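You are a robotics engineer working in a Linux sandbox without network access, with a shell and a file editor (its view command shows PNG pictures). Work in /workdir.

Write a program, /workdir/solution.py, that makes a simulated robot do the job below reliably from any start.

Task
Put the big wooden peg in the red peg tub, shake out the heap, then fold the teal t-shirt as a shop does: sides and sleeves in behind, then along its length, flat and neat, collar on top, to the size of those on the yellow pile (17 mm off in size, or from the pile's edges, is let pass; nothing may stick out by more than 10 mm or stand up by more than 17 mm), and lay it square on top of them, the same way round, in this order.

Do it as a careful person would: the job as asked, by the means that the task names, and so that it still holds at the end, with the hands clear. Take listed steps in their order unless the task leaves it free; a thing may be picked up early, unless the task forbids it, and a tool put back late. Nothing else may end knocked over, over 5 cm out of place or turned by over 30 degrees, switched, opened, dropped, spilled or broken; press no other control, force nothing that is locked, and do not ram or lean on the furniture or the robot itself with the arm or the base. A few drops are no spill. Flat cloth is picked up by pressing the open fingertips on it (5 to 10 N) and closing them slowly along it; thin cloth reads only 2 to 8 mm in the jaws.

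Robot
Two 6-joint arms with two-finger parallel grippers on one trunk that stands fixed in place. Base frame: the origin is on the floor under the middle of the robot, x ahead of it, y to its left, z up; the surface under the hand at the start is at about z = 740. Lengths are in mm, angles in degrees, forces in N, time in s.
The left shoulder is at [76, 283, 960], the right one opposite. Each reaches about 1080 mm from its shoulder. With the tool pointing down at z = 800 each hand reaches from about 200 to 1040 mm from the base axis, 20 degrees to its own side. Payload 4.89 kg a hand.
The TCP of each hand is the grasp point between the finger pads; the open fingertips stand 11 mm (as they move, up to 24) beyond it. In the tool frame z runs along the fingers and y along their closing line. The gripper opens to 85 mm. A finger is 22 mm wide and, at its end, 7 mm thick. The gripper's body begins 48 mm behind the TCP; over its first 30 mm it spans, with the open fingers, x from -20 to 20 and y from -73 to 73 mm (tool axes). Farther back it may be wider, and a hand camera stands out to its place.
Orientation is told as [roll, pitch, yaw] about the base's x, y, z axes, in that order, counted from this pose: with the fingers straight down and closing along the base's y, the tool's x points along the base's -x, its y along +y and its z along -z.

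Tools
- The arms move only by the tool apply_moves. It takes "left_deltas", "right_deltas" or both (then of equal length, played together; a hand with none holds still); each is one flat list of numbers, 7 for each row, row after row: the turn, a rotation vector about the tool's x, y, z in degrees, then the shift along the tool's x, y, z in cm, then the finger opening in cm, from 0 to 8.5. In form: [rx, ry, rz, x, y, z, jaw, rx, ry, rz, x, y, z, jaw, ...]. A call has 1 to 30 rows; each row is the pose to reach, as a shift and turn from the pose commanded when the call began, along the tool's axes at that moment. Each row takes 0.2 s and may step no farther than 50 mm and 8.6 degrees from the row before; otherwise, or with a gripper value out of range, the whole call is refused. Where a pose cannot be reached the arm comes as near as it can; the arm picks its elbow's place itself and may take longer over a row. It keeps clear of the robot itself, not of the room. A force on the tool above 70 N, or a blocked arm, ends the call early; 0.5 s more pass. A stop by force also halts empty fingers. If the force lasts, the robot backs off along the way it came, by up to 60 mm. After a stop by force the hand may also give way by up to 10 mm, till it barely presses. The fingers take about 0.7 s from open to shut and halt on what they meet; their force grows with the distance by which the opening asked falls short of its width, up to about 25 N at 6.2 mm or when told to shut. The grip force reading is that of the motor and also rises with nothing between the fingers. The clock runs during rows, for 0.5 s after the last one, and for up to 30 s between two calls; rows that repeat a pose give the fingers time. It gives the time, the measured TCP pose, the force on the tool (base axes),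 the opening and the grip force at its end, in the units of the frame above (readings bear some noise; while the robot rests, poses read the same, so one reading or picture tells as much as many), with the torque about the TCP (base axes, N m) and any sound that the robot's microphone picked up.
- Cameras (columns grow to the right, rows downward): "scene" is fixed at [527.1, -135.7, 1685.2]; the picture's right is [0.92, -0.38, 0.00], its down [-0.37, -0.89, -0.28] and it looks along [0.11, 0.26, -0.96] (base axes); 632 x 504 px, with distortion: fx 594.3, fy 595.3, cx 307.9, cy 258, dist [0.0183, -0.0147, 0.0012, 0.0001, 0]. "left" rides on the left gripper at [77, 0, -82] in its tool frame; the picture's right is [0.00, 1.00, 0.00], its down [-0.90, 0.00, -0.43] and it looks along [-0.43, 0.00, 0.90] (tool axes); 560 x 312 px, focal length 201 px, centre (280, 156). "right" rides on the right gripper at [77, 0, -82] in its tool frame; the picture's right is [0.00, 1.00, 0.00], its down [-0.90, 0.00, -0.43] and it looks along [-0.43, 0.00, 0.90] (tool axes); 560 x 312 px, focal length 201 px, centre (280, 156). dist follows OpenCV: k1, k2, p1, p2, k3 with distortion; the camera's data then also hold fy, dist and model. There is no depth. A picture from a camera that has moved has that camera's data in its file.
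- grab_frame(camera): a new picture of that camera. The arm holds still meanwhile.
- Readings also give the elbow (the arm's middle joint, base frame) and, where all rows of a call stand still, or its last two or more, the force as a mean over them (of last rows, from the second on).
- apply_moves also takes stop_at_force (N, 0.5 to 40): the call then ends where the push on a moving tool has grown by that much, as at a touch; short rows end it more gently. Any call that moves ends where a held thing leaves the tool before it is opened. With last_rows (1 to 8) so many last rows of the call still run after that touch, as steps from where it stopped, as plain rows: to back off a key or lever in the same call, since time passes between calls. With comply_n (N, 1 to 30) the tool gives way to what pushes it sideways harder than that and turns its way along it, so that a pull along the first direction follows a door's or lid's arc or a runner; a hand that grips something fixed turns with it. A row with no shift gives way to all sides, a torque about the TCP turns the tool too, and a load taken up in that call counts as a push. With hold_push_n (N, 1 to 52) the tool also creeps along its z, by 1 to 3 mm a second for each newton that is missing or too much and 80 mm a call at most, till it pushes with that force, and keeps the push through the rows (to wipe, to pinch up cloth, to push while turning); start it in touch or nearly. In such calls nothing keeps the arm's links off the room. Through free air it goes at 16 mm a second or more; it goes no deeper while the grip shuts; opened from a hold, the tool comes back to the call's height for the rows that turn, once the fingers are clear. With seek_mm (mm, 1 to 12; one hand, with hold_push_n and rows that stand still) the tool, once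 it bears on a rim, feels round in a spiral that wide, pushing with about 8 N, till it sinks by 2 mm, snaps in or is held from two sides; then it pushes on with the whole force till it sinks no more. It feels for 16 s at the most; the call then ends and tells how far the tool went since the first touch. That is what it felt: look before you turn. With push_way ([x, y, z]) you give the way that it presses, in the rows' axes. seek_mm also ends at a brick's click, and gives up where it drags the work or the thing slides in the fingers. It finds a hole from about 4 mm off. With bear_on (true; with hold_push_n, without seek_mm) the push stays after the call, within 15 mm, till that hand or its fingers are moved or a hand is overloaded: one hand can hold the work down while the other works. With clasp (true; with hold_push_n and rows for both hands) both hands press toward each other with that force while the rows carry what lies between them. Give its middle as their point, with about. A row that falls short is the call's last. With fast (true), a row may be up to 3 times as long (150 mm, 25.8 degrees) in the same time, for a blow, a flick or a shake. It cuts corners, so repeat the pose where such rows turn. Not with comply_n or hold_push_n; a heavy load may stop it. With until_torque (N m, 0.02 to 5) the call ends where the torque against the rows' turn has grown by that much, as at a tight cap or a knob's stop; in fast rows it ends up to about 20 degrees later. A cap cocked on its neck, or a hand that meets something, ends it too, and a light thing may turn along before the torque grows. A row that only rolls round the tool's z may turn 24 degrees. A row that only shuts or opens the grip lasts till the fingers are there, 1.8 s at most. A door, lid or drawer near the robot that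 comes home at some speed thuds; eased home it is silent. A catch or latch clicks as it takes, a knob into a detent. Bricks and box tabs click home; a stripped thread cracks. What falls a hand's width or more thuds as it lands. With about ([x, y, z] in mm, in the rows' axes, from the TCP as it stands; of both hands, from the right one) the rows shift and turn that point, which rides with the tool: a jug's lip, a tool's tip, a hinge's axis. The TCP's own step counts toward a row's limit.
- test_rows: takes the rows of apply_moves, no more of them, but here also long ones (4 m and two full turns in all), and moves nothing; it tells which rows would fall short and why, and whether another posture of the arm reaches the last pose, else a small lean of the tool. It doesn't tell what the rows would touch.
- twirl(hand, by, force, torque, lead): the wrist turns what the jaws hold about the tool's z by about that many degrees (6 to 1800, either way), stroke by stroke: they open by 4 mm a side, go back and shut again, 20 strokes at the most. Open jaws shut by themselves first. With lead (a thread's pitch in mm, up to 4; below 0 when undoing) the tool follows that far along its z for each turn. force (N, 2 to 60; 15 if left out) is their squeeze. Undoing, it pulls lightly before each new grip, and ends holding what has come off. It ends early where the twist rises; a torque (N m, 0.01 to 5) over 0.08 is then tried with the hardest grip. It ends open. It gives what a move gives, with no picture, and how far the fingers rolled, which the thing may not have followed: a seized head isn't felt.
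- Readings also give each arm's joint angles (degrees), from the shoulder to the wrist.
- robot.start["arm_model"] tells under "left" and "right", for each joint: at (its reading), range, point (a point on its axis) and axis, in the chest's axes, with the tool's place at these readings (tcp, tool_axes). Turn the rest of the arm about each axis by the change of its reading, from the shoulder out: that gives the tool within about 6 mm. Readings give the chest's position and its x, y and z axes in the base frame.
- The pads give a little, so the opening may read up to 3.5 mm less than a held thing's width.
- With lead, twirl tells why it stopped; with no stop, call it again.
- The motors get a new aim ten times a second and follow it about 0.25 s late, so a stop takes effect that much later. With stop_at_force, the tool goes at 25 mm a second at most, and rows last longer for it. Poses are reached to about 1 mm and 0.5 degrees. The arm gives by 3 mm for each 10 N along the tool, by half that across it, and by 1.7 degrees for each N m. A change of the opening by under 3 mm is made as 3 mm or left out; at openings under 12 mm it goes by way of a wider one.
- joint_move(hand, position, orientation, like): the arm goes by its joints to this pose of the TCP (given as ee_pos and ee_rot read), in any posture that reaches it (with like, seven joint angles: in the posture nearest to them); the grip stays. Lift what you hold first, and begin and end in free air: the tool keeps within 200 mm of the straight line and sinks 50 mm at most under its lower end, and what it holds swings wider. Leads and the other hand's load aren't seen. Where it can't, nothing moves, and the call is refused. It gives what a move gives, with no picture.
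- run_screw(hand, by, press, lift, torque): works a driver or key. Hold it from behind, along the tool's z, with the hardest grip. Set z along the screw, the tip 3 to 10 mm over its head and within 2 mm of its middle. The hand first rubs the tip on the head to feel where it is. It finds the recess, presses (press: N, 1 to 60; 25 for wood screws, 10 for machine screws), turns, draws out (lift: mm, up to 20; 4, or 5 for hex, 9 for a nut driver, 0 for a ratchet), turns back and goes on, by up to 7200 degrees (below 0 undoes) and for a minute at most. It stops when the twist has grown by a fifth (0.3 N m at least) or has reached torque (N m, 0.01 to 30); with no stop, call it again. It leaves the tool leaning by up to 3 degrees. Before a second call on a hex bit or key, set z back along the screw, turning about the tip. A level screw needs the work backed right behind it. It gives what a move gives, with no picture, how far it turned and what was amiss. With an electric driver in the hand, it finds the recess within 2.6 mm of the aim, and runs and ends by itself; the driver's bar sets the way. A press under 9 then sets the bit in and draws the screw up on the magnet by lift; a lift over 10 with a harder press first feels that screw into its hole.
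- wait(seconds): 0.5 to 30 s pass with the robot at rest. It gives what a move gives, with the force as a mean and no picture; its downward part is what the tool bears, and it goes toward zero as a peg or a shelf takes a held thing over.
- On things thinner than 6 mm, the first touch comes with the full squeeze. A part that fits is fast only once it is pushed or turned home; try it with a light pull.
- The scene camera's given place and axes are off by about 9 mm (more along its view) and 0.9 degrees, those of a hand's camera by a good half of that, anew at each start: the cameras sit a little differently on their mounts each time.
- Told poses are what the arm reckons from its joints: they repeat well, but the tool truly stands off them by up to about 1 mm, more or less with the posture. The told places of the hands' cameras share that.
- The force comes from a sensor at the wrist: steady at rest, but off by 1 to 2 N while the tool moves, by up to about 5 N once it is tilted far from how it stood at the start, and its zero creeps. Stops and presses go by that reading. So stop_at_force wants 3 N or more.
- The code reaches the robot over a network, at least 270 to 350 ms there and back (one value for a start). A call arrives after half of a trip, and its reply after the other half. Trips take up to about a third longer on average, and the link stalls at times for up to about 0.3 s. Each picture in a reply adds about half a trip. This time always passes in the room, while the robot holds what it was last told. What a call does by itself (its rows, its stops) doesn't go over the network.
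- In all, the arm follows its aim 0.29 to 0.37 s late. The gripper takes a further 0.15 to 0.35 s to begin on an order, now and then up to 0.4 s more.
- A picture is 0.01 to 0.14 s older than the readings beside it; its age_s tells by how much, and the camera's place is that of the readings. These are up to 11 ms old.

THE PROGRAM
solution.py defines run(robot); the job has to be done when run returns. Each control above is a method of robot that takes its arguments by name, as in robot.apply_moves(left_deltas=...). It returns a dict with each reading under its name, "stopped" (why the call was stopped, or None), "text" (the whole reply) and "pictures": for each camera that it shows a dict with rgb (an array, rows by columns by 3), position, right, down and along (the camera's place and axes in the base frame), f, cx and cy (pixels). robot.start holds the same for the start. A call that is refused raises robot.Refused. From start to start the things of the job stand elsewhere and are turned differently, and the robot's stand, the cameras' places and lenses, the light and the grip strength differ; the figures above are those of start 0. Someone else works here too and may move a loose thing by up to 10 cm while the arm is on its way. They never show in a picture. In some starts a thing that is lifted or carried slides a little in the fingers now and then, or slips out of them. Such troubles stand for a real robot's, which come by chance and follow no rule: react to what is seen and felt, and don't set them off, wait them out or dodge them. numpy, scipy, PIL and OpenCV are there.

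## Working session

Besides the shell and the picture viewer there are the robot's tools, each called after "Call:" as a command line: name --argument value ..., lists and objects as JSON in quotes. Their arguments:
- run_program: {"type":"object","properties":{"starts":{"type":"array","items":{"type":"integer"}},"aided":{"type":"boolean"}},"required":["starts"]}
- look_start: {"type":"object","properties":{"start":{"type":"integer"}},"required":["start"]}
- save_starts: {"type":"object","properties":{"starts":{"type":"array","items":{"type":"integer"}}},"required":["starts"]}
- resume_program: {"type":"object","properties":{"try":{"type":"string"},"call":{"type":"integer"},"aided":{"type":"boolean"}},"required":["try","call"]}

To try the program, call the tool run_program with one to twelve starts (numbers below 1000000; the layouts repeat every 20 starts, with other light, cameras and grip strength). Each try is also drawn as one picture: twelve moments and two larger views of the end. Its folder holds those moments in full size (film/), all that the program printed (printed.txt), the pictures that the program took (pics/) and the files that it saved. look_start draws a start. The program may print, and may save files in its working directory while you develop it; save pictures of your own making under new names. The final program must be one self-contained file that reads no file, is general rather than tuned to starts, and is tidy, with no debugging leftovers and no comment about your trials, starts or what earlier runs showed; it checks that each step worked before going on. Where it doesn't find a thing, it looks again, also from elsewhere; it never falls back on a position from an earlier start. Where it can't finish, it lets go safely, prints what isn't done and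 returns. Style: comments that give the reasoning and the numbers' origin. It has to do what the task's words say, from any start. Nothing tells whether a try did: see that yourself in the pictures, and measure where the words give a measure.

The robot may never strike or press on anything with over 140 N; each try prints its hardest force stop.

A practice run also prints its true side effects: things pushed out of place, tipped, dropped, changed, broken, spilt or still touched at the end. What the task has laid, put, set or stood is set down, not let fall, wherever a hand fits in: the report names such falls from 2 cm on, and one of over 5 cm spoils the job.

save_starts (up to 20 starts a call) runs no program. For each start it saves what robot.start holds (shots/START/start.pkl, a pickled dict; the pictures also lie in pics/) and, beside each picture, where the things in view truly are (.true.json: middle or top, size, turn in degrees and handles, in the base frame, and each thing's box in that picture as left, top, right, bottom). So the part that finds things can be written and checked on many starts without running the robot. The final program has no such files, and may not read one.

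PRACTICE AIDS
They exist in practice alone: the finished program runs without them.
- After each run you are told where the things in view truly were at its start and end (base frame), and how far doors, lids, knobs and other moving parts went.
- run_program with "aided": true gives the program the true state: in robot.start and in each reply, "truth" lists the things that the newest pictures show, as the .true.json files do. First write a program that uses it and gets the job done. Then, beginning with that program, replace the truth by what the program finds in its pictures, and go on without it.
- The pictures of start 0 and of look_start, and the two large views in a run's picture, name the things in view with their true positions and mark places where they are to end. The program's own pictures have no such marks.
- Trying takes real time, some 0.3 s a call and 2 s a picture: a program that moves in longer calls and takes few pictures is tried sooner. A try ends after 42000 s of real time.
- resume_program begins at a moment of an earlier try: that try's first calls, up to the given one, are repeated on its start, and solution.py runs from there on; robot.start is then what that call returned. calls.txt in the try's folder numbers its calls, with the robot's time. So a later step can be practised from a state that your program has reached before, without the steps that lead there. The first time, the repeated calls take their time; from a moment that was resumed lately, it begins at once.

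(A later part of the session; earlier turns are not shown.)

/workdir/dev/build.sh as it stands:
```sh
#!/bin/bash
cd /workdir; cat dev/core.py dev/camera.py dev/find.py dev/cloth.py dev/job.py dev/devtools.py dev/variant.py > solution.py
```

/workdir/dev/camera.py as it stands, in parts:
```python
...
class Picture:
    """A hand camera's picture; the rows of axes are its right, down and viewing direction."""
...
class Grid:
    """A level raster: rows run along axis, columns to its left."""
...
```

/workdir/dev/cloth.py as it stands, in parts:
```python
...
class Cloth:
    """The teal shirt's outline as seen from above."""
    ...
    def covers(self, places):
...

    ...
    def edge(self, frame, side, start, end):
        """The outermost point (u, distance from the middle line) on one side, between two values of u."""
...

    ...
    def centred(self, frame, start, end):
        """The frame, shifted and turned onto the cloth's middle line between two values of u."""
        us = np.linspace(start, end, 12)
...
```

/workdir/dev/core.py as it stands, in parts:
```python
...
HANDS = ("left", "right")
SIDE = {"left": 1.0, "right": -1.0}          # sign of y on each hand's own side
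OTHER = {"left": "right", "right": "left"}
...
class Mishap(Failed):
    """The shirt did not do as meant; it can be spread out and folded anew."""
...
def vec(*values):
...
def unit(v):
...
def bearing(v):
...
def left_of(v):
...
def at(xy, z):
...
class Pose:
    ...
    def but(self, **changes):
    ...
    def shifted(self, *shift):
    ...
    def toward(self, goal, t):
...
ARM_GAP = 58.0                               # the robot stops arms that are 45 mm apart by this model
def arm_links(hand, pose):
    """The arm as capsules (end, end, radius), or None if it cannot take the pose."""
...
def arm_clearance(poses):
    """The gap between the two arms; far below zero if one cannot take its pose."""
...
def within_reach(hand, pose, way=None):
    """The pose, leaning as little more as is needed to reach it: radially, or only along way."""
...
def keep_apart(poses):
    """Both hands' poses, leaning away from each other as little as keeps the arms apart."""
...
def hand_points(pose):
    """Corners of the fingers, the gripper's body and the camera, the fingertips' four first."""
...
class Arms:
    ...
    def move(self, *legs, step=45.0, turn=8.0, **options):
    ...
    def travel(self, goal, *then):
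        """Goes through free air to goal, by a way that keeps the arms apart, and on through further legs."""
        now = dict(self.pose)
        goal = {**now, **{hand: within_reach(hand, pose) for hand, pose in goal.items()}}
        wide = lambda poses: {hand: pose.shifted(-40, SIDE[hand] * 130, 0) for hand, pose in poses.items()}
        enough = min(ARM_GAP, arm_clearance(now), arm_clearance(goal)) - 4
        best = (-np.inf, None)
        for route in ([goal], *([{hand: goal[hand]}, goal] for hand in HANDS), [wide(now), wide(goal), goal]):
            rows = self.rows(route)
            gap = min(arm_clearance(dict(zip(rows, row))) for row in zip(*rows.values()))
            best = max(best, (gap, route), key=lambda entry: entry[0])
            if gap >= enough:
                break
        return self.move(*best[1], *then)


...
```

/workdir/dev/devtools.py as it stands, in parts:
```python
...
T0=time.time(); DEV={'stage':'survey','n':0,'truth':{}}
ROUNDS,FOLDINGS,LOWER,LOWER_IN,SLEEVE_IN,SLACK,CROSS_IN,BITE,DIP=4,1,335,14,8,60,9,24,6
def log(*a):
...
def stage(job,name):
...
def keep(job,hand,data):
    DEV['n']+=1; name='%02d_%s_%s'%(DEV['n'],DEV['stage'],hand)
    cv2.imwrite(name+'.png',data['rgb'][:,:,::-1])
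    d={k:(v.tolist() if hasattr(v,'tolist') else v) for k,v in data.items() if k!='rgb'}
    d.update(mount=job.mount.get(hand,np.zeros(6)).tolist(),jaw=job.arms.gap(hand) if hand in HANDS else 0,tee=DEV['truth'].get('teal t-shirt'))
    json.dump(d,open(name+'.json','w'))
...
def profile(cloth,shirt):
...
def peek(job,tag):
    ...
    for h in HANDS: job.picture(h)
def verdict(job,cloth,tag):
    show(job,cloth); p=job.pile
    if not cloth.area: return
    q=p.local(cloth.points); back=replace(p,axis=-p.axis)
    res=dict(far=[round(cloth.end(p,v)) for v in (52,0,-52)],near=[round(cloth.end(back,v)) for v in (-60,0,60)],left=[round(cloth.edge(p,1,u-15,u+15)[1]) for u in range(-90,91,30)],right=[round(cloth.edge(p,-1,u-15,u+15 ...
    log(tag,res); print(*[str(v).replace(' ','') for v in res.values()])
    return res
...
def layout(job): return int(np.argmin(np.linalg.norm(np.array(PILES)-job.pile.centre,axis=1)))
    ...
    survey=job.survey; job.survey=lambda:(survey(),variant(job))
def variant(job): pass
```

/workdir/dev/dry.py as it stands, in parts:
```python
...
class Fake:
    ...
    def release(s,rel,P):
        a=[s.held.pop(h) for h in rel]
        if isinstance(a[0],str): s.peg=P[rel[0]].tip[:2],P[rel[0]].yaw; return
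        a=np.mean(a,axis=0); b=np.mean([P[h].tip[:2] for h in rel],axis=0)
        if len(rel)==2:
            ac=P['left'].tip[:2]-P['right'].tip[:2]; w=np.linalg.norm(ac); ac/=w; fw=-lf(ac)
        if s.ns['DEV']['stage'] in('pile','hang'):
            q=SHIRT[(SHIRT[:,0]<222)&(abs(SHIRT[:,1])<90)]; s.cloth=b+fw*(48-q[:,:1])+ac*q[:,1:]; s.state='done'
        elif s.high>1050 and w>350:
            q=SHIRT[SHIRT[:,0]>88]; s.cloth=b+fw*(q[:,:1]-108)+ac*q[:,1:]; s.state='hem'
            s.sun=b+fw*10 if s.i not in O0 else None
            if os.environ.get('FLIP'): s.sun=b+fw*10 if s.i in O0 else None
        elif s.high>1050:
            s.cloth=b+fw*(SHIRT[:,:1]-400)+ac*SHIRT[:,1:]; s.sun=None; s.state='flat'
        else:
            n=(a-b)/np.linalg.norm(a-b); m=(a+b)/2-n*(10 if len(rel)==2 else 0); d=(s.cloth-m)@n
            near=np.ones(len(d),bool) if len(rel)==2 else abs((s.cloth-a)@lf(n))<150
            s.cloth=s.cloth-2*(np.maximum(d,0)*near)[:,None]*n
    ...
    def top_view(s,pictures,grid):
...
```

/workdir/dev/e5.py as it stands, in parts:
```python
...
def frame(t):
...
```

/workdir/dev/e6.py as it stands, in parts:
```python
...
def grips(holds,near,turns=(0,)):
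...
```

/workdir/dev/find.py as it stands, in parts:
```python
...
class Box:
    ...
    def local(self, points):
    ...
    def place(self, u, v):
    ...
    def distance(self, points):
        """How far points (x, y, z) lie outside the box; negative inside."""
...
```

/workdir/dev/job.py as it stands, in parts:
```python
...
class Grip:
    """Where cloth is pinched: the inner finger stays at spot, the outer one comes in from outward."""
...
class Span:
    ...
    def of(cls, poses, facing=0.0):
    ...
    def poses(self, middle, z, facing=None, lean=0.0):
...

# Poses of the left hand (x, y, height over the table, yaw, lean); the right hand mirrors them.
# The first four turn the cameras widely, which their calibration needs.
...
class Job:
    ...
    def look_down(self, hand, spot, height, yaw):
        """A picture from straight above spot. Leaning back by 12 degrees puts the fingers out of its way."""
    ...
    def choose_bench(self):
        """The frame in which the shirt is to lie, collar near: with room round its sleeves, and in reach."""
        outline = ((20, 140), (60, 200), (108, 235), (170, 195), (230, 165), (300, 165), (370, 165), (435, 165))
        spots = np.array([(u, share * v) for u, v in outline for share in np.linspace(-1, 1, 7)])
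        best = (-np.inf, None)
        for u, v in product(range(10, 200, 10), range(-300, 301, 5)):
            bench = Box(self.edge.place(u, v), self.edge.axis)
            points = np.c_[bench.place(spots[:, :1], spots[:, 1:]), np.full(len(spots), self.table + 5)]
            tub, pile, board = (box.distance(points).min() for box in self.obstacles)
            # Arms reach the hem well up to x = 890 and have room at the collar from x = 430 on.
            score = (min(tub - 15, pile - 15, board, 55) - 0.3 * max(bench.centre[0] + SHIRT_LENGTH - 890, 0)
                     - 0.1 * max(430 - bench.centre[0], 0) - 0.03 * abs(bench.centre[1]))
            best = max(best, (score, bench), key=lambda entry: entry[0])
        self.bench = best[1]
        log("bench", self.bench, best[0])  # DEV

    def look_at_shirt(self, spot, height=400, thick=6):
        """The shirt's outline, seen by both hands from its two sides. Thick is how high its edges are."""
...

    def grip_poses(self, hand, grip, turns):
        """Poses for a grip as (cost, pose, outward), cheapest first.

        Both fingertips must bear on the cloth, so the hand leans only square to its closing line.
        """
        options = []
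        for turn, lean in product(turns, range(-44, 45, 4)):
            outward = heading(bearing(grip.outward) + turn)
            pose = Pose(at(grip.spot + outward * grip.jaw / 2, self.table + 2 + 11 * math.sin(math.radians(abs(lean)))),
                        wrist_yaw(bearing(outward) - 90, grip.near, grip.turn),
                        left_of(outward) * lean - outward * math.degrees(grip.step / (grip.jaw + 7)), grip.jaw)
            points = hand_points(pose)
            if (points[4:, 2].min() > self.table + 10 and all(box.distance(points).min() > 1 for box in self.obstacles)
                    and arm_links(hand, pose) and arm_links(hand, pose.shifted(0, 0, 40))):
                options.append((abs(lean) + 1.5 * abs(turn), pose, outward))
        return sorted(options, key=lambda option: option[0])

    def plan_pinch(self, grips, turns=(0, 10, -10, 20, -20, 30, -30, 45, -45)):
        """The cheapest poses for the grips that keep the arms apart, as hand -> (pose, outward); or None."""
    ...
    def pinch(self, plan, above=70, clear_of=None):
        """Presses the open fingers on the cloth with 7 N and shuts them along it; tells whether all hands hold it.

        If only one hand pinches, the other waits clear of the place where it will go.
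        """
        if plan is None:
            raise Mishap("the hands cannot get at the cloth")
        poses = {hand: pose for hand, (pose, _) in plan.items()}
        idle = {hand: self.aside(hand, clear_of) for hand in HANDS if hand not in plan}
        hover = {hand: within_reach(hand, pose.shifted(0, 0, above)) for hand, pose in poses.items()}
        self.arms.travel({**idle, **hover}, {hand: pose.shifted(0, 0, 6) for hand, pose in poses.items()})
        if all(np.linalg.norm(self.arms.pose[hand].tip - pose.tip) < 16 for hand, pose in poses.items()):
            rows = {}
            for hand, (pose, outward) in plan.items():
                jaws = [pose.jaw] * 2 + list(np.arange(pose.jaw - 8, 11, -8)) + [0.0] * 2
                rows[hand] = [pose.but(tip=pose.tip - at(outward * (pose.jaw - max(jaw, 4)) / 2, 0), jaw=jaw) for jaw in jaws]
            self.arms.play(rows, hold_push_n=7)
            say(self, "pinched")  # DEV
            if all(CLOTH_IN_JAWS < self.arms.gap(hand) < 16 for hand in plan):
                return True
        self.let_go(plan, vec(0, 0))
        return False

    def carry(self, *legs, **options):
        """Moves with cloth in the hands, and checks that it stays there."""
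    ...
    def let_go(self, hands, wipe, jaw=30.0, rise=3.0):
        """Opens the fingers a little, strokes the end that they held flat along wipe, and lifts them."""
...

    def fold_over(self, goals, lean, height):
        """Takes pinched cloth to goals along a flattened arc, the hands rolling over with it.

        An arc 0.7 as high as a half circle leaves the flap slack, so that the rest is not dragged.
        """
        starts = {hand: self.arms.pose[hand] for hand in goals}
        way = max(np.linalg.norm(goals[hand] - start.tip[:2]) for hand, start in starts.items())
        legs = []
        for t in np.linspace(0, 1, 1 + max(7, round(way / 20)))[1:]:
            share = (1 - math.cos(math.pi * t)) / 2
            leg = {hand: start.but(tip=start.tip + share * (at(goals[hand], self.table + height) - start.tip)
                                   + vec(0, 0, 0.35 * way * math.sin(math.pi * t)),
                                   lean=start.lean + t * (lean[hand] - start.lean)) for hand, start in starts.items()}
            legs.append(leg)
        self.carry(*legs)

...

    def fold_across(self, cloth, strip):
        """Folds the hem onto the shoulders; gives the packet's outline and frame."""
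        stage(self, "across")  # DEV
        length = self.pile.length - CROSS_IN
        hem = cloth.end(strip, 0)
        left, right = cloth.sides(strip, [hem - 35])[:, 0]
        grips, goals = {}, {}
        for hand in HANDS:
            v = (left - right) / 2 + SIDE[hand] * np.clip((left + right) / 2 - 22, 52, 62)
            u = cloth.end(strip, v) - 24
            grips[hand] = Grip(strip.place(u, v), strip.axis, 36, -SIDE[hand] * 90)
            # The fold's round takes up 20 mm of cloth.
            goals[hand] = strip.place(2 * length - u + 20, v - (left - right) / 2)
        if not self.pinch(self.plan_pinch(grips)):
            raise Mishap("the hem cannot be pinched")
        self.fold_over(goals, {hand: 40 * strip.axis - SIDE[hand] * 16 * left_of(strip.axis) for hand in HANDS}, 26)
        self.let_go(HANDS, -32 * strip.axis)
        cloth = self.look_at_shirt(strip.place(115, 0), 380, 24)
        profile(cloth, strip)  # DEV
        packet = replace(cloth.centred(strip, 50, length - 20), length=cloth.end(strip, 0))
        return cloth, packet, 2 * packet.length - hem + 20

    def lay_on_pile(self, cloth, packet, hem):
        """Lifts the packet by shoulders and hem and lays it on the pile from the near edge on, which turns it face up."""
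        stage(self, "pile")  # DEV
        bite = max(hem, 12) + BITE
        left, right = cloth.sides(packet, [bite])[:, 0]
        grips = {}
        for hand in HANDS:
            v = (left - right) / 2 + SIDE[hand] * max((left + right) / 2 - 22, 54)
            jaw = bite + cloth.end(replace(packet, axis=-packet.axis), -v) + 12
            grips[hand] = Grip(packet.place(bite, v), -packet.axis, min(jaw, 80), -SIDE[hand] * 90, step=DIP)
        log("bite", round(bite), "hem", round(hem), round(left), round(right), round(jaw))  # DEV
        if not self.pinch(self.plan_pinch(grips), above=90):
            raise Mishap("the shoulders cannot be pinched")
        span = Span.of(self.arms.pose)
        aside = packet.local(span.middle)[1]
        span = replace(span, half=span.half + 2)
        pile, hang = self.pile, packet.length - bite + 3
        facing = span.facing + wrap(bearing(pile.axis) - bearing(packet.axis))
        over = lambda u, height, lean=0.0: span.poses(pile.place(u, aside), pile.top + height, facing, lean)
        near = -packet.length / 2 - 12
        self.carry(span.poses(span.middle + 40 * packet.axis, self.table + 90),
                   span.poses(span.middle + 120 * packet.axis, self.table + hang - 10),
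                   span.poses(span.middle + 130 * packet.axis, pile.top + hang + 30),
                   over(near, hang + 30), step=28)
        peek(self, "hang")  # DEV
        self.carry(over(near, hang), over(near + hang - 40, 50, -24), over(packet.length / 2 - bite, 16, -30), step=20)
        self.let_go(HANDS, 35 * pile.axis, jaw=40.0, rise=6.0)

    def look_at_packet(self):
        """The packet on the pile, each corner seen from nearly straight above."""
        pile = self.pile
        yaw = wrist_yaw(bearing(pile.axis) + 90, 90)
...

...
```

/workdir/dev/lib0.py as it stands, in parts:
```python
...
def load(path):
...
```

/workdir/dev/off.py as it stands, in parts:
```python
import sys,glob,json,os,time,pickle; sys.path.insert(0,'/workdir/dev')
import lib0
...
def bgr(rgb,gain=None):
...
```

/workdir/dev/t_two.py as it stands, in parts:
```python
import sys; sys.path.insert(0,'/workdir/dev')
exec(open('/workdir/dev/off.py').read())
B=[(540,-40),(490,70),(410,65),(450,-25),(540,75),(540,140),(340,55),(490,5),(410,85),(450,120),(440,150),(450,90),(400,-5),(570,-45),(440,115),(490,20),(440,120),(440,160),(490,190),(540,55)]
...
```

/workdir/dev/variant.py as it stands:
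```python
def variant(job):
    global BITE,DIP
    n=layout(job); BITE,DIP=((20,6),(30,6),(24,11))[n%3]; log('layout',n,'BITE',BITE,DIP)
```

View /workdir/v/a.png

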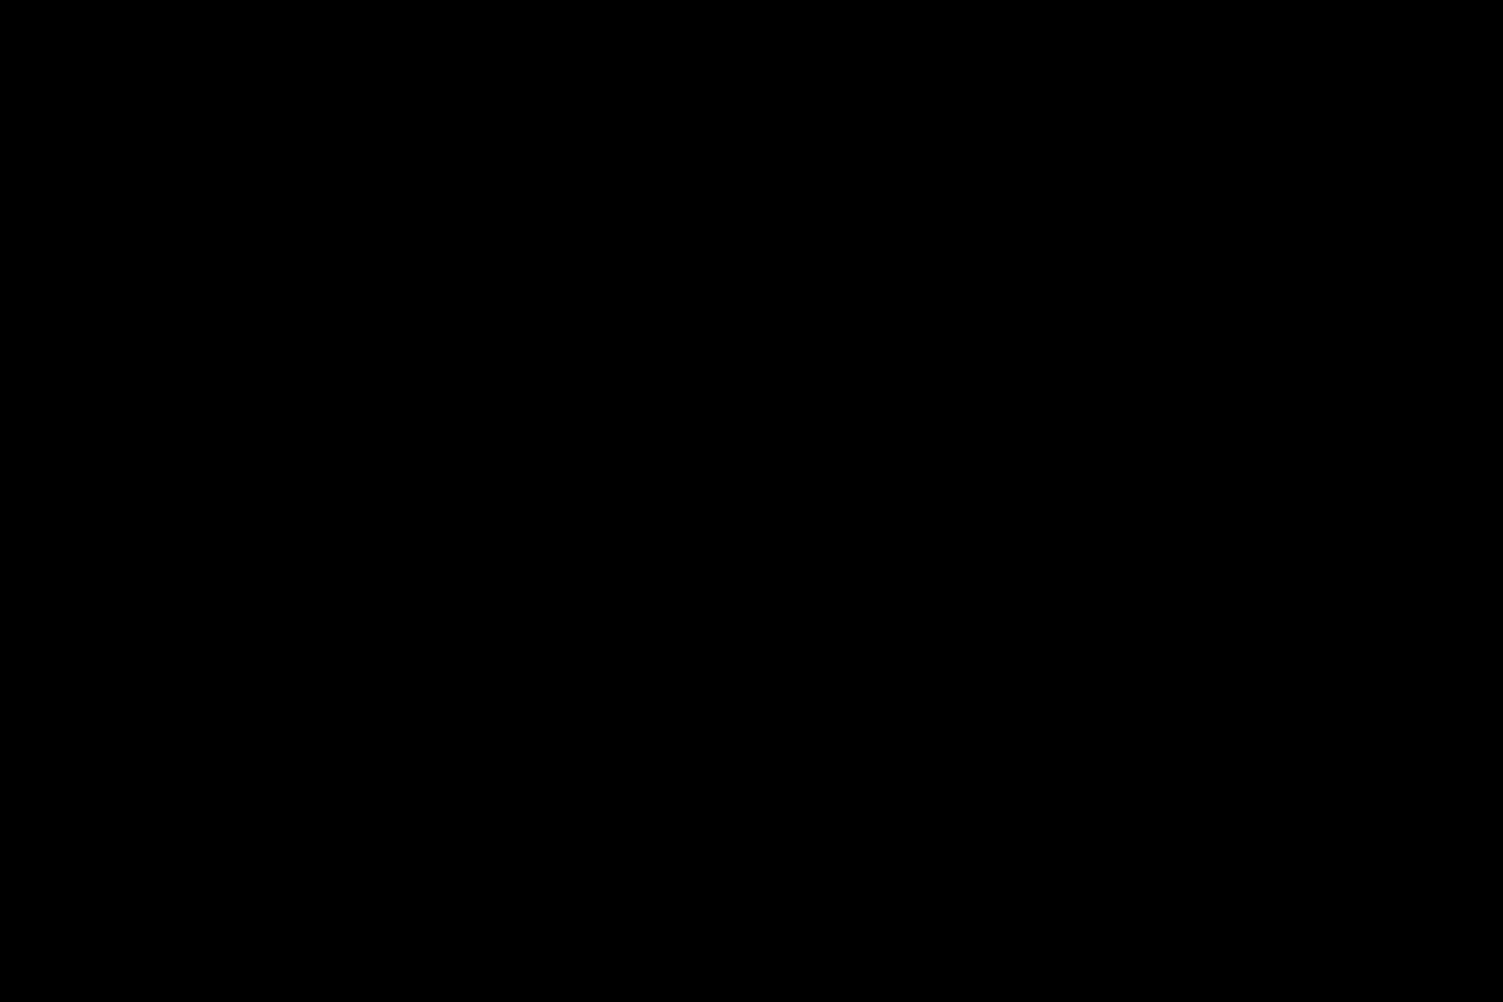

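```bash
cd /workdir && python3 - <<'EOF'
import sys; sys.path.insert(0,'/workdir/dev')
exec(open('/workdir/dev/off.py').read())
rows=[[],[]]
for s in (2,6,10,13,14,8,9,16,11):
    for r,tag in zip(rows,('4half','5sides')):
        d=lib0.load(f'/workdir/runs/008_start{s}/{tag}_left.png'); p=Picture.of(d,85); p=replace(p,free=p.free*0+1)
        t=[x for x in d['truth'] if x['name']=='teal t-shirt'][0]
        rgb,seen=top_view([p],Grid(vec(*t['centre'][:2]),(240,165),748,2))
        im=bgr(rgb,1.0)
        cv2.putText(im,f"{s} {t['top_z']-740}",(3,14),0,0.5,(0,255,255),1); r.append(im)
cv2.imwrite('/workdir/v/a.png',np.vstack([np.hstack(r) for r in rows]))
EOF
```

```text
Traceback (most recent call last):
  File "<stdin>", line 7, in <module>
KeyError: 'truth'
```

View /workdir/v/a.png

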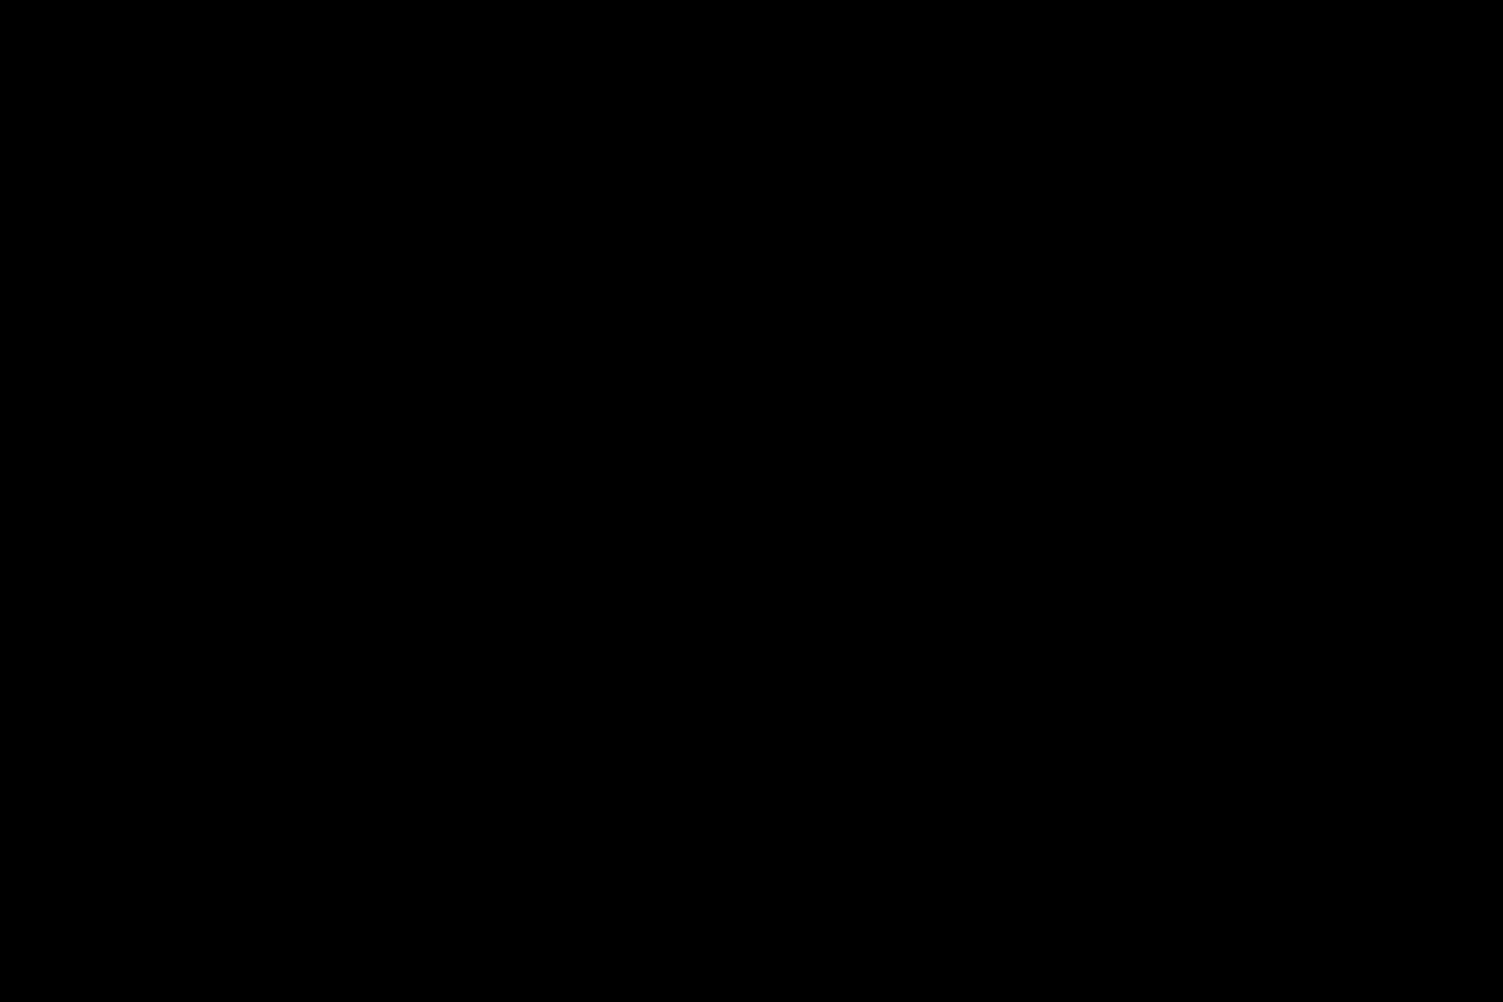

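```bash
cd /workdir && grep -h -E "4half|5sides|6packet" runs/008_start{2,6,10,13,14,8,9,16,11}/log.txt | grep -o -E "^ *[0-9a-z]+|top_z[^,]*" | paste -sd' ' | cut -c1-700; python3 - <<'EOF'
import sys; sys.path.insert(0,'/workdir/dev')
exec(open('/workdir/dev/off.py').read())
rows=[[],[]]
for s in (2,6,10,13,14,8,9,16,11):
    for r,tag in zip(rows,('4half','5sides')):
        d=lib0.load(f'/workdir/runs/008_start{s}/{tag}_left.png'); p=Picture.of(d,85); p=replace(p,free=p.free*0+1)
        c=Cloth([p],Grid(p.position[:2],(400,400),748,2)).middle
        rgb,seen=top_view([p],Grid(c,(240,165),748,2))
        im=bgr(rgb,1.0)
        cv2.putText(im,f"{s}",(3,14),0,0.5,(0,255,255),1); r.append(im)
cv2.imwrite('/workdir/v/a.png',np.vstack([np.hstack(r) for r in rows])); print('ok')
EOF
```

```text
4half top_z': 776.0 5sides top_z': 776.0 6packet top_z': 794.0 4half top_z': 775.0 5sides top_z': 776.0 6packet top_z': 796.0 4half top_z': 770.0 5sides top_z': 772.0 6packet top_z': 784.0 4half top_z': 777.0 5sides top_z': 777.0 6packet top_z': 796.0 4half top_z': 773.0 5sides top_z': 775.0 6packet top_z': 797.0 4half top_z': 776.0 5sides top_z': 776.0 6packet top_z': 780.0 4half top_z': 783.0 5sides top_z': 777.0 6packet top_z': 785.0 4half top_z': 775.0 5sides top_z': 775.0 6packet top_z': 792.0 4half top_z': 781.0 5sides top_z': 781.0 6packet top_z': 808.0
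ok
```

View /workdir/v/a.png

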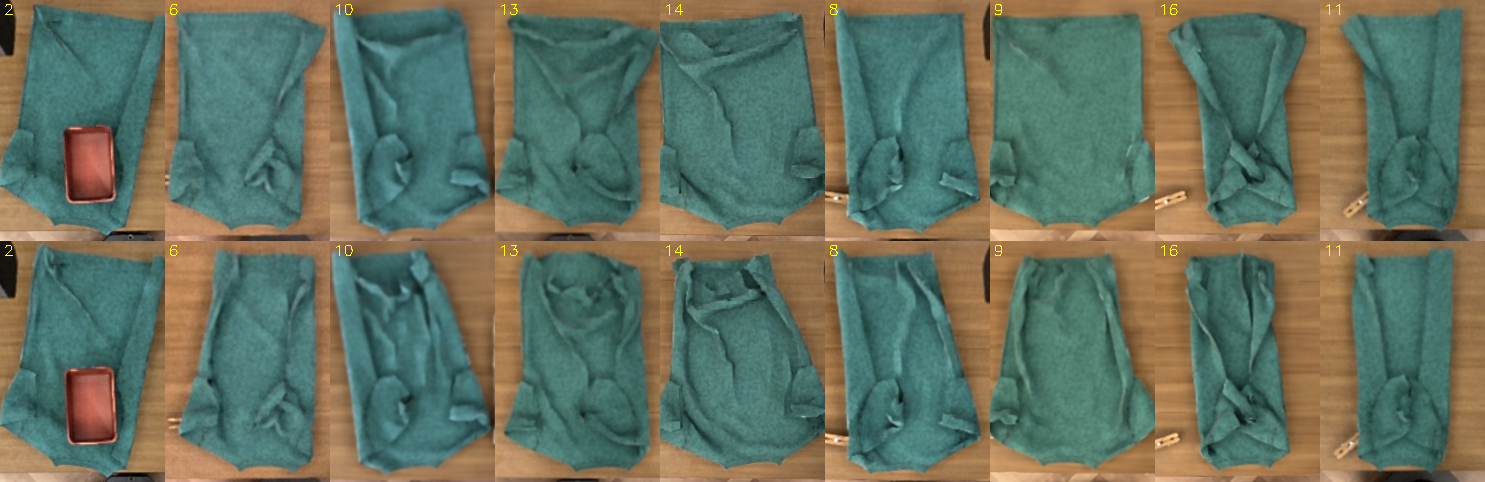

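```bash
cd /workdir && cp dev/job.py dev/job_015.txt && python3 - <<'EOF'
import re
s=open('dev/job.py').read()
a=s.index('    def fold_over(self'); b=s.index('    def fold_across(self')
new='''    def plan_fold(self, plan, goals, lean):
        """End poses for a pinch, as (cost, poses), that keep the arms apart all the way; or None.

        The hands roll over by as much of lean as they can, and tip square to it to get out of each other's way.
        """
        starts = {hand: pose for hand, (pose, _) in plan.items()}
        across = left_of(unit(lean))
        tips = [[(tip ** 2 + (tip - pose.lean @ across) ** 2, tip) for tip in range(-42, 43, 6)] for pose in starts.values()]
        options = [(sum(cost for cost, _ in choice) + 4000 * (1 - share), share, [tip for _, tip in choice])
                   for share in (1.0, 0.65, 0.3) for choice in product(*tips)]
        for cost, share, leans in sorted(options):
            ends = {hand: starts[hand].but(tip=goals[hand], lean=share * lean + tip * across) for hand, tip in zip(starts, leans)}
            if (arm_clearance(ends) > ARM_GAP and all(self.is_clear(hand, pose) for hand, pose in ends.items())
                    and all(arm_clearance(leg) > ARM_GAP - 4 for leg in arc(starts, ends)[1:-1:2])):
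                return cost, ends
        return None

    def side_spot(self, cloth, shirt, side, start, end):
        """Where to pinch the outermost cloth between two values of u, as (u, distance from the middle line)."""
        v = cloth.edge(shirt, side, start, end)[1] - 24
        along = np.arange(start, end + 1, 2.0)
        return np.mean(along[cloth.covers(shirt.place(along[:, None], side * v))]), v

    def fold_side(self, cloth, shirt, side, half):
        """Folds a side in with both hands, at the sleeve and near the hem, so that it turns over in one piece."""
        outward = side * left_of(shirt.axis)
        sleeve = self.side_spot(cloth, shirt, side, 45, 185)
        best = (np.inf, None, None)
        for far, u in product(HANDS, (LOWER, LOWER - 30)):
            spots = {far: self.side_spot(cloth, shirt, side, u - 10, u + 10), OTHER[far]: sleeve}
            plan = self.plan_pinch({hand: Grip(shirt.place(u, side * v), outward, 36, 0.0) for hand, (u, v) in spots.items()})
            goals = {hand: at(shirt.place(u, side * (2 * half - v)), self.table + (16 if hand == far else 22))
                     for hand, (u, v) in spots.items()}
            fold = plan and self.plan_fold(plan, goals, 30 * outward)
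            if fold:
                cost = fold[0] + 30 * (LOWER - u) + sum(pose.lean @ pose.lean + 2 * (bearing(way) - bearing(outward)) ** 2
                                                        for pose, way in plan.values())
                best = min(best, (cost, plan, fold[1]), key=lambda entry: entry[0])
        _, plan, ends = best
        log("fold side", side, np.round(best[0]), np.round(sleeve), plan and [(np.round(p.tip), round(p.yaw), np.round(p.lean), np.round(ends[h].lean)) for h, (p, _) in plan.items()])  # DEV
        if plan and self.pinch(plan):
            self.carry(*arc(self.arms.pose, ends))
            self.let_go(HANDS, -WIPE * outward, jaw=26.0, rise=RISE)

    def fold_in(self, cloth, shirt, hand, start, end, half):
        """Folds the outermost cloth between two values of u in with one hand, about a line that far from the middle."""
        side = SIDE[hand]
        outward = side * left_of(shirt.axis)
        u, v = self.side_spot(cloth, shirt, side, start, end)
        plan = self.plan_pinch({hand: Grip(shirt.place(u, side * v), outward, 36, 0.0)},
                               turns=(0, 15, -15, 30, -30, 50, -50, 80, -80))
        if self.pinch(plan, clear_of=shirt.centre):
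            log("fold in", hand, round(u), round(v), round(2 * half - v))  # DEV
            goal = at(shirt.place(u, side * (2 * half - v)), self.table + (16 if u > 200 else 22))
            self.carry(*arc(self.arms.pose, {hand: self.arms.pose[hand].but(tip=goal, lean=30 * outward)}))
            self.let_go([hand], -WIPE * outward, jaw=26.0, rise=RISE)

    def look_again(self, shirt):
        """The partly folded shirt's outline, and its frame moved along with the collar."""
        cloth = self.look_at_shirt(shirt.place(215, 0), 380, 18)
        neck = cloth.neck(shirt)
        shirt = shirt if neck is None or np.linalg.norm(neck - shirt.centre) > 15 else replace(shirt, centre=neck)
        profile(cloth, shirt)  # DEV
        return cloth, shirt

    def fold_sides(self, cloth, shirt):
        """Folds the sides and sleeves onto the back; gives the strip's outline and frame."""
        half = self.pile.width / 2 - SIDE_IN
        stage(self, "sides")  # DEV
        for hand in FIRST:
            if TWO:
                self.fold_side(cloth, shirt, SIDE[hand], half)
                cloth, shirt = self.look_again(shirt)
            for start, end in ((45, 185), (LOWER - 10, LOWER + 10)) * 2:
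                if cloth.edge(shirt, SIDE[hand], start, end)[1] > half + 35:
                    self.fold_in(cloth, shirt, hand, start, end, half)
                    cloth, shirt = self.look_again(shirt)
        relief(self, shirt, "strip", (40, 120, 200, 280, 360))  # DEV
        if max(cloth.edge(shirt, side, 0, 500)[1] for side in (1, -1)) > self.pile.width / 2 + SLACK:
            raise Mishap("the sides do not stay folded")
        return cloth, cloth.centred(shirt, 50, 400)

'''
s=s[:a]+new+s[b:]
s=s.replace('''            points = hand_points(pose)
            if (points[4:, 2].min() > self.table + 10 and all(box.distance(points).min() > 1 for box in self.obstacles)
                    and arm_links(hand, pose) and arm_links(hand, pose.shifted(0, 0, 40))):
''','''            if self.is_clear(hand, pose):
''')
s=s.replace('''    def grip_poses(self''','''    def is_clear(self, hand, pose):
        """Whether the arm can take a pose and rise from it, with only the fingertips near the table."""
        points = hand_points(pose)
        return bool(points[4:, 2].min() > self.table + 10 and all(box.distance(points).min() > 1 for box in self.obstacles)
                    and arm_links(hand, pose) and arm_links(hand, pose.shifted(0, 0, 40)))

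    def grip_poses(self''')
s=s.replace('''# Poses of the left hand (x''','''def arc(starts, ends):
    """Legs that take pinched cloth over to the end poses.

    An arc 0.7 as high as a half circle leaves the flap slack, so that the rest is not dragged.
    """
    ways = {hand: np.linalg.norm((end.tip - starts[hand].tip)[:2]) for hand, end in ends.items()}
    return [{hand: starts[hand].toward(end, t).but(
        tip=starts[hand].toward(end, (1 - math.cos(math.pi * t)) / 2).tip + vec(0, 0, 0.35 * ways[hand] * math.sin(math.pi * t)),
        jaw=0.0) for hand, end in ends.items()} for t in np.linspace(0, 1, 1 + max(7, round(max(ways.values()) / 20)))[1:]]


# Poses of the left hand (x''')
s=s.replace('''        self.fold_over(goals, {hand: 40 * strip.axis - SIDE[hand] * 16 * left_of(strip.axis) for hand in HANDS}, 26)
        self.let_go(HANDS, -32 * strip.axis)
''','''        self.carry(*arc(self.arms.pose, {hand: self.arms.pose[hand].but(
            tip=at(goals[hand], self.table + 26), lean=40 * strip.axis - SIDE[hand] * 16 * left_of(strip.axis)) for hand in HANDS}))
        self.let_go(HANDS, -32 * strip.axis)
''')
s=s.replace('''        return cloth, packet, 2 * packet.length - hem + 20
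''','''        relief(self, strip, "packet", (20, 100, 180))  # DEV
        return cloth, packet, 30 + 0.4 * (2 * packet.length - hem - 10)
''')
s=s.replace('''            grips[hand] = Grip(packet.place(bite, v), -packet.axis, min(jaw, 80),''','''            # The outer finger must stay on the table.
            jaw = min(jaw, 80, self.edge.local(packet.place(bite, v))[0] - 16)
            grips[hand] = Grip(packet.place(bite, v), -packet.axis, jaw,''')
s=s.replace("product(range(10, 200, 10), range(-300, 301, 5))","product(range(16, 200, 10), range(-300, 301, 5))")
a=s.index('        self.carry(over(near, hang), over(near + hang - 40'); b=s.index('    def look_at_packet')
s=s[:a]+'''        end = packet.length / 2 - bite
        self.carry(over(near, hang), over(near + hang - 40, 55, -24), over(end, 23, -30), step=20)
        peek(self, "laid")  # DEV
        if RELEASE == 0:
            self.let_go(HANDS, 35 * pile.axis, jaw=40.0, rise=6.0)
        else:
            self.arms.move({hand: pose.but(jaw=50.0) for hand, pose in self.arms.pose.items()})
            peek(self, "open")  # DEV
            wide = lambda u, height, lean: keep_apart({hand: pose.but(jaw=50.0) for hand, pose in over(u, height, lean).items()})
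            if RELEASE == 1:
                self.arms.move(wide(end + 10, 22, 0), wide(end + 70, 20, 0), wide(end + 80, 110, 0), step=20)
            else:
                self.arms.move(wide(end + 30, 65, -30), wide(end + 30, 120, -10), step=20)

'''+s[b:]
open('dev/job.py','w').write(s)
d=open('dev/devtools.py').read()
d=d.replace("ROUNDS,FOLDINGS,LOWER,LOWER_IN,SLEEVE_IN,SLACK,CROSS_IN,BITE,DIP=4,1,335,14,8,60,9,24,6","ROUNDS,FOLDINGS,LOWER,SIDE_IN,SLACK,CROSS_IN,BITE,DIP=4,1,385,9,60,9,24,11\nTWO,FIRST,WIPE,RISE,RELEASE=True,('right','left'),14,18.0,0")
d=d.replace("def verdict(","""def relief(job,frame,tag,us):
    old=DEV['stage']; DEV['stage']=tag; hand='left' if frame.centre[1]>0 else 'right'
    for u in us: job.look_down(hand,frame.place(u,0),290,-SIDE[hand]*90)
    DEV['stage']=old
def verdict(""")
open('dev/devtools.py','w').write(d)
open('dev/variant.py','w').write('''def variant(job):
    global TWO,FIRST,WIPE,RISE,RELEASE
    n=layout(job); RELEASE=n%3; FIRST=(('right','left'),('left','right'))[n%2]; WIPE,RISE=((14,18.0),(30,3.0))[n//2%2]
    TWO=n not in (2,15)
    log('layout',n,'RELEASE',RELEASE,FIRST,WIPE,TWO)
''')
EOF
dev/build.sh; time python3 dev/dry.py 2>&1 | head -50; for i in $(seq 0 19); do grep -h "^fold side" /tmp/dry/$i/log.txt | sed -E 's/array//g; s/\.([],])/\1/g; s/ +/ /g' | cut -c11-150 | sed "s/^/$i: /"; done | head -40
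```

```text
  L1 sides t130 clr 46 [([854, 209, 812], 0, [0, 0]), ([621, 257, 835], 7, [22, 0])]
  L1 sides t130 clr 41 [([854, 209, 812], 0, [0, 0]), ([614, 286, 816], 0, [24, 0])]
L1 flat t 238 calls 82 cpu 8 clr 41 []
L0 flat t 273 calls 97 cpu 11 clr 58 []
L2 flat t 262 calls 94 cpu 6 clr 60 []
  L3 sides t135 clr 47 [([834, 119, 813], 0, [-4, 0]), ([564, 196, 814], 0, [8, 0])]
  L3 sides t154 clr 40 [([564, -247, 814], 0, [12, 0]), ([834, -168, 813], 0, [-4, 0])]
L3 flat t 242 calls 83 cpu 6 clr 40 []
  L4 sides t134 clr 45 [([664, -147, 816], 0, [24, 0]), ([903, -69, 813], 0, [4, 0])]
L4 flat t 258 calls 90 cpu 9 clr 45 []
L5 flat t 252 calls 89 cpu 10 clr 55 []
  L6 sides t150 clr 43 [([735, 200, 812], 0, [0, 0]), ([464, 277, 813], 0, [4, 0])]
L6 flat t 235 calls 82 cpu 10 clr 43 []
  L7 sides t133 clr 45 [([854, 149, 812], 0, [0, 0]), ([614, 226, 816], 0, [20, 0])]
L7 flat t 241 calls 83 cpu 8 clr 43 []
  L8 sides t152 clr 44 [([805, 230, 813], 0, [-4, 0]), ([542, 278, 831], 7, [11, 0])]
  L8 sides t152 clr 39 [([805, 230, 813], 0, [-4, 0]), ([534, 307, 814], 0, [12, 0])]
L8 flat t 238 calls 83 cpu 8 clr 39 []
  L9 sides t135 clr 46 [([814, 264, 813], 0, [-4, 0]), ([587, 284, 852], 15, [17, 0])]
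  L9 sides t135 clr 36 [([814, 264, 813], 0, [-4, 0]), ([581, 312, 834], 7, [18, 0])]
L9 flat t 240 calls 83 cpu 8 clr 36 []
  L10 sides t148 clr 41 [([805, 290, 813], 0, [-4, 0]), ([580, 309, 849], 15, [17, 0])]
  L10 sides t148 clr 33 [([805, 290, 813], 0, [-4, 0]), ([572, 338, 832], 7, [18, 0])]
L10 flat t 235 calls 82 cpu 8 clr 33 []
  L11 sides t132 clr 43 [([814, 234, 812], 0, [0, 0]), ([581, 282, 834], 7, [18, 0])]
L11 flat t 238 calls 83 cpu 8 clr 41 []
  L12 sides t136 clr 47 [([514, -227, 813], 0, [4, 0]), ([783, -149, 813], 0, [-4, 0])]
L12 flat t 240 calls 83 cpu 7 clr 46 []
  L13 sides t132 clr 48 [([927, 99, 814], -10, [8, -1]), ([711, 61, 889], 30, [19, 0])]
Not done: fold the shirt and lay it on the pile (the left hand cannot reach [ 753. -429.  811.]).
L13 flat t 249 calls 86 cpu 9 clr 48 ['the left hand cannot reach [ 753. -429.  811.]']
  L14 sides t151 clr 43 [([835, 245, 812], 0, [0, 0]), ([572, 293, 832], 7, [18, 0])]
L14 flat t 237 calls 83 cpu 7 clr 41 []
L15 flat t 262 calls 95 cpu 5 clr 55 []
  L16 sides t153 clr 47 [([835, 265, 812], 0, [0, 0]), ([580, 284, 849], 15, [17, 0])]
  L16 sides t153 clr 38 [([835, 265, 812], 0, [0, 0]), ([572, 313, 832], 7, [18, 0])]
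L16 flat t 240 calls 83 cpu 7 clr 37 []
L17 flat t 233 calls 83 cpu 7 clr 56 []
L18 flat t 233 calls 82 cpu 7 clr 55 []
L19 flat t 253 calls 89 cpu 9 clr 48 []
0: -1.0 inf [116. 205] None
0: 1.0 inf [115. 204] None
1: 1.0 2700.0 [115. 203] [(([854, 209, 742]), 0, ([-0, 0]), ([12, 30])), (([614, 286, 746]), 0, ([24, -0]), ([30, 30]))]
1: -1.0 2216.0 [115. 204] [(([884, -78, 745]), 0, ([16, -0]), ([ 12, -30])), (([ 614, -157, 742]), 0, ([0, 0]), ([ 30, -30]))]
3: 1.0 520.0 [115. 203] [(([834, 119, 743]), 0, ([-4, 0]), ([12, 30])), (([564, 196, 744]), 0, ([ 8, -0]), ([ 6, 30]))]
3: -1.0 440.0 [115. 204] [(([ 834, -168, 743]), 0, ([-4, 0]), ([ 6, -30])), (([ 564, -247, 744]), 0, ([12, -0]), ([ 12, -30]))]
4: -1.0 5172.0 [116. 205] [(([903, -69, 743]), 0, ([ 4, -0]), ([18, -9])), (([ 664, -147, 746]), 0, ([24, -0]), ([18, -9]))]
4: 1.0 inf [114. 205] None
5: 1.0 inf [115. 203] None
5: -1.0 6052.0 [116. 203] [(([903, -3, 744]), 0, ([ 8, -0]), ([ 12, -20])), (([664, -82, 742]), 0, ([0, 0]), ([ 42, -20]))]
6: -1.0 0.0 [116. 205] [(([733, -89, 742]), 0, ([0, 0]), ([ -0, -30])), (([ 464, -167, 742]), 0, ([0, 0]), ([ -0, -30]))]
6: 1.0 32.0 [114. 205] [(([735, 200, 742]), 0, ([-0, 0]), ([ 0, 30])), (([464, 277, 743]), 0, ([ 4, -0]), ([ 0, 30]))]
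7: 1.0 1796.0 [115. 203] [(([854, 149, 742]), 0, ([-0, 0]), ([12, 30])), (([614, 226, 746]), 0, ([20, -0]), ([12, 30]))]
7: -1.0 1144.0 [115. 204] [(([ 884, -138, 743]), 0, ([ 4, -0]), ([ 18, -30])), (([ 614, -217, 746]), 0, ([20, -0]), ([ 12, -30]))]
8: -1.0 416.0 [116. 205] [(([803, -59, 742]), 0, ([0, 0]), ([ -0, -30])), (([ 534, -137, 745]), 0, ([16, -0]), ([ 12, -30]))]
8: 1.0 896.0 [114. 205] [(([805, 230, 743]), 0, ([-4, 0]), ([ 0, 30])), (([534, 307, 744]), 0, ([12, -0]), ([24, 30]))]
9: 1.0 2884.0 [115. 203] [(([814, 264, 743]), 0, ([-4, 0]), ([ 0, 30])), (([574, 341, 746]), 0, ([20, -0]), ([36, 30]))]
9: -1.0 2088.0 [115. 204] [(([844, -23, 742]), 0, ([0, 0]), ([ 12, -30])), (([ 574, -102, 742]), 0, ([0, 0]), ([ 30, -30]))]
10: -1.0 2468.0 [116. 205] [(([833, 1, 742]), 0, ([0, 0]), ([ 12, -30])), (([558, -76, 745]), -20, ([15, -5]), ([ 30, -30]))]
10: 1.0 2884.0 [114. 205] [(([805, 290, 743]), 0, ([-4, 0]), ([ 0, 30])), (([564, 367, 746]), 0, ([20, -0]), ([36, 30]))]
11: 1.0 1964.0 [115. 203] [(([814, 234, 742]), 0, ([-0, 0]), ([-6, 30])), (([574, 311, 746]), 0, ([20, -0]), ([24, 30]))]
11: -1.0 1120.0 [115. 204] [(([844, -53, 743]), 0, ([ 4, -0]), ([ 12, -30])), (([ 574, -132, 745]), 0, ([16, -0]), ([ 24, -30]))]
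12: -1.0 64.0 [116. 205] [(([ 783, -149, 743]), 0, ([-4, 0]), ([ -0, -30])), (([ 514, -227, 743]), 0, ([ 4, -0]), ([ -0, -30]))]
12: 1.0 32.0 [114. 205] [(([785, 140, 742]), 0, ([-0, 0]), ([ 0, 30])), (([514, 217, 743]), 0, ([ 4, -0]), ([ 0, 30]))]
13: 1.0 5544.0 [115. 203] [(([927, 99, 744]), -10, ([ 8, -1]), ([24, 19])), (([684, 176, 747]), 0, ([28, -0]), ([36, 19]))]
13: -1.0 inf [116. 203] None
14: -1.0 7738.0 [116. 205] [(([833, -44, 744]), 0, ([-12, 0]), ([ 6, -9])), (([ 577, -117, 745]), 45, ([-11, -11]), ([-0, -9]))]
14: 1.0 1280.0 [114. 205] [(([835, 245, 742]), 0, ([-0, 0]), ([12, 30])), (([564, 322, 746]), 0, ([20, -0]), ([24, 30]))]
16: -1.0 1872.0 [116. 205] [(([833, -24, 742]), 0, ([0, 0]), ([ 6, -30])), (([ 564, -102, 742]), 0, ([0, 0]), ([ 30, -30]))]
16: 1.0 2240.0 [114. 205] [(([835, 265, 742]), 0, ([-0, 0]), ([12, 30])), (([564, 342, 746]), 0, ([20, -0]), ([36, 30]))]
17: 1.0 4544.0 [115. 203] [(([825, 302, 749]), 30, ([35, 20]), ([ 6, 30])), (([564, 381, 742]), 0, ([-0, 0]), ([12, 30]))]
17: -1.0 1872.0 [115. 203] [(([834, 17, 742]), 0, ([0, 0]), ([ 6, -30])), (([564, -62, 742]), 0, ([0, 0]), ([ 30, -30]))]
18: -1.0 5900.0 [116. 205] [(([853, 46, 742]), 0, ([0, 0]), ([ 6, -20])), (([614, -32, 742]), 0, ([0, 0]), ([ 42, -20]))]
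18: 1.0 2703.0 [114. 204] [(([855, 335, 742]), 0, ([-0, 0]), ([ 6, 30])), (([611, 412, 748]), 10, ([32, 6]), ([18, 30]))]
19: 1.0 inf [115. 203] None
19: -1.0 5172.0 [116. 203] [(([903, -88, 743]), 0, ([ 4, -0]), ([18, -9])), (([ 664, -167, 746]), 0, ([24, -0]), ([18, -9]))]
real	1m23.659s
user	2m38.088s
sys	0m2.406s
```

```bash
cd /workdir && python3 - <<'EOF'
s=open('dev/job.py').read()
s=s.replace('''        hover = {hand: within_reach(hand, pose.shifted(0, 0, above)) for hand, pose in poses.items()}
''','''        # Where one arm passes over the other, it has to come down later.
        hovers = [{hand: within_reach(hand, pose.shifted(0, 0, above + extra)) for (hand, pose), extra in zip(poses.items(), extras)}
                  for extras in ((0, 0), (50, -25), (-25, 50))]
        hover = max(hovers, key=lambda hover: min(arm_clearance({**idle, **hover}), ARM_GAP))
''')
open('dev/job.py','w').write(s)
s=open('dev/core.py').read()
s=s.replace('''        for route in ([goal], *([{hand: goal[hand]}, goal] for hand in HANDS), [wide(now), wide(goal), goal]):
''','''        over = lambda hand: [{hand: now[hand].shifted(0, SIDE[hand] * 200, 100)}, {OTHER[hand]: goal[OTHER[hand]]},
                             {hand: goal[hand].shifted(0, 0, 100)}, goal]
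        for route in ([goal], *([{hand: goal[hand]}, goal] for hand in HANDS), [wide(now), wide(goal), goal], *map(over, HANDS)):
''')
open('dev/core.py','w').write(s)
s=open('dev/dry.py').read()
s=s.replace("in('pile','hang')","in('pile','hang','laid','open')")
open('dev/dry.py','w').write(s)
EOF
dev/build.sh; python3 dev/dry.py 2>&1 | head -50
```

```text
L1 done t 239 calls 82 cpu 7 clr 54 []
L0 done t 273 calls 97 cpu 9 clr 58 []
L2 done t 262 calls 94 cpu 5 clr 60 []
L3 done t 242 calls 83 cpu 6 clr 57 []
L4 done t 258 calls 90 cpu 8 clr 55 []
L5 done t 252 calls 89 cpu 7 clr 55 []
L6 done t 235 calls 82 cpu 6 clr 54 []
L7 done t 242 calls 83 cpu 6 clr 56 []
L8 done t 238 calls 83 cpu 6 clr 54 []
L9 done t 240 calls 83 cpu 6 clr 58 []
L10 done t 236 calls 82 cpu 6 clr 58 []
L11 done t 238 calls 83 cpu 6 clr 55 []
L12 done t 240 calls 83 cpu 6 clr 58 []
Not done: fold the shirt and lay it on the pile (the left hand cannot reach [ 753. -429.  811.]).
L13 done t 249 calls 86 cpu 8 clr 53 ['the left hand cannot reach [ 753. -429.  811.]']
L14 done t 237 calls 83 cpu 6 clr 58 []
L15 done t 262 calls 95 cpu 5 clr 55 []
L16 done t 240 calls 83 cpu 6 clr 54 []
L17 done t 233 calls 83 cpu 7 clr 56 []
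L18 done t 233 calls 82 cpu 7 clr 57 []
L19 done t 253 calls 89 cpu 8 clr 54 []
```

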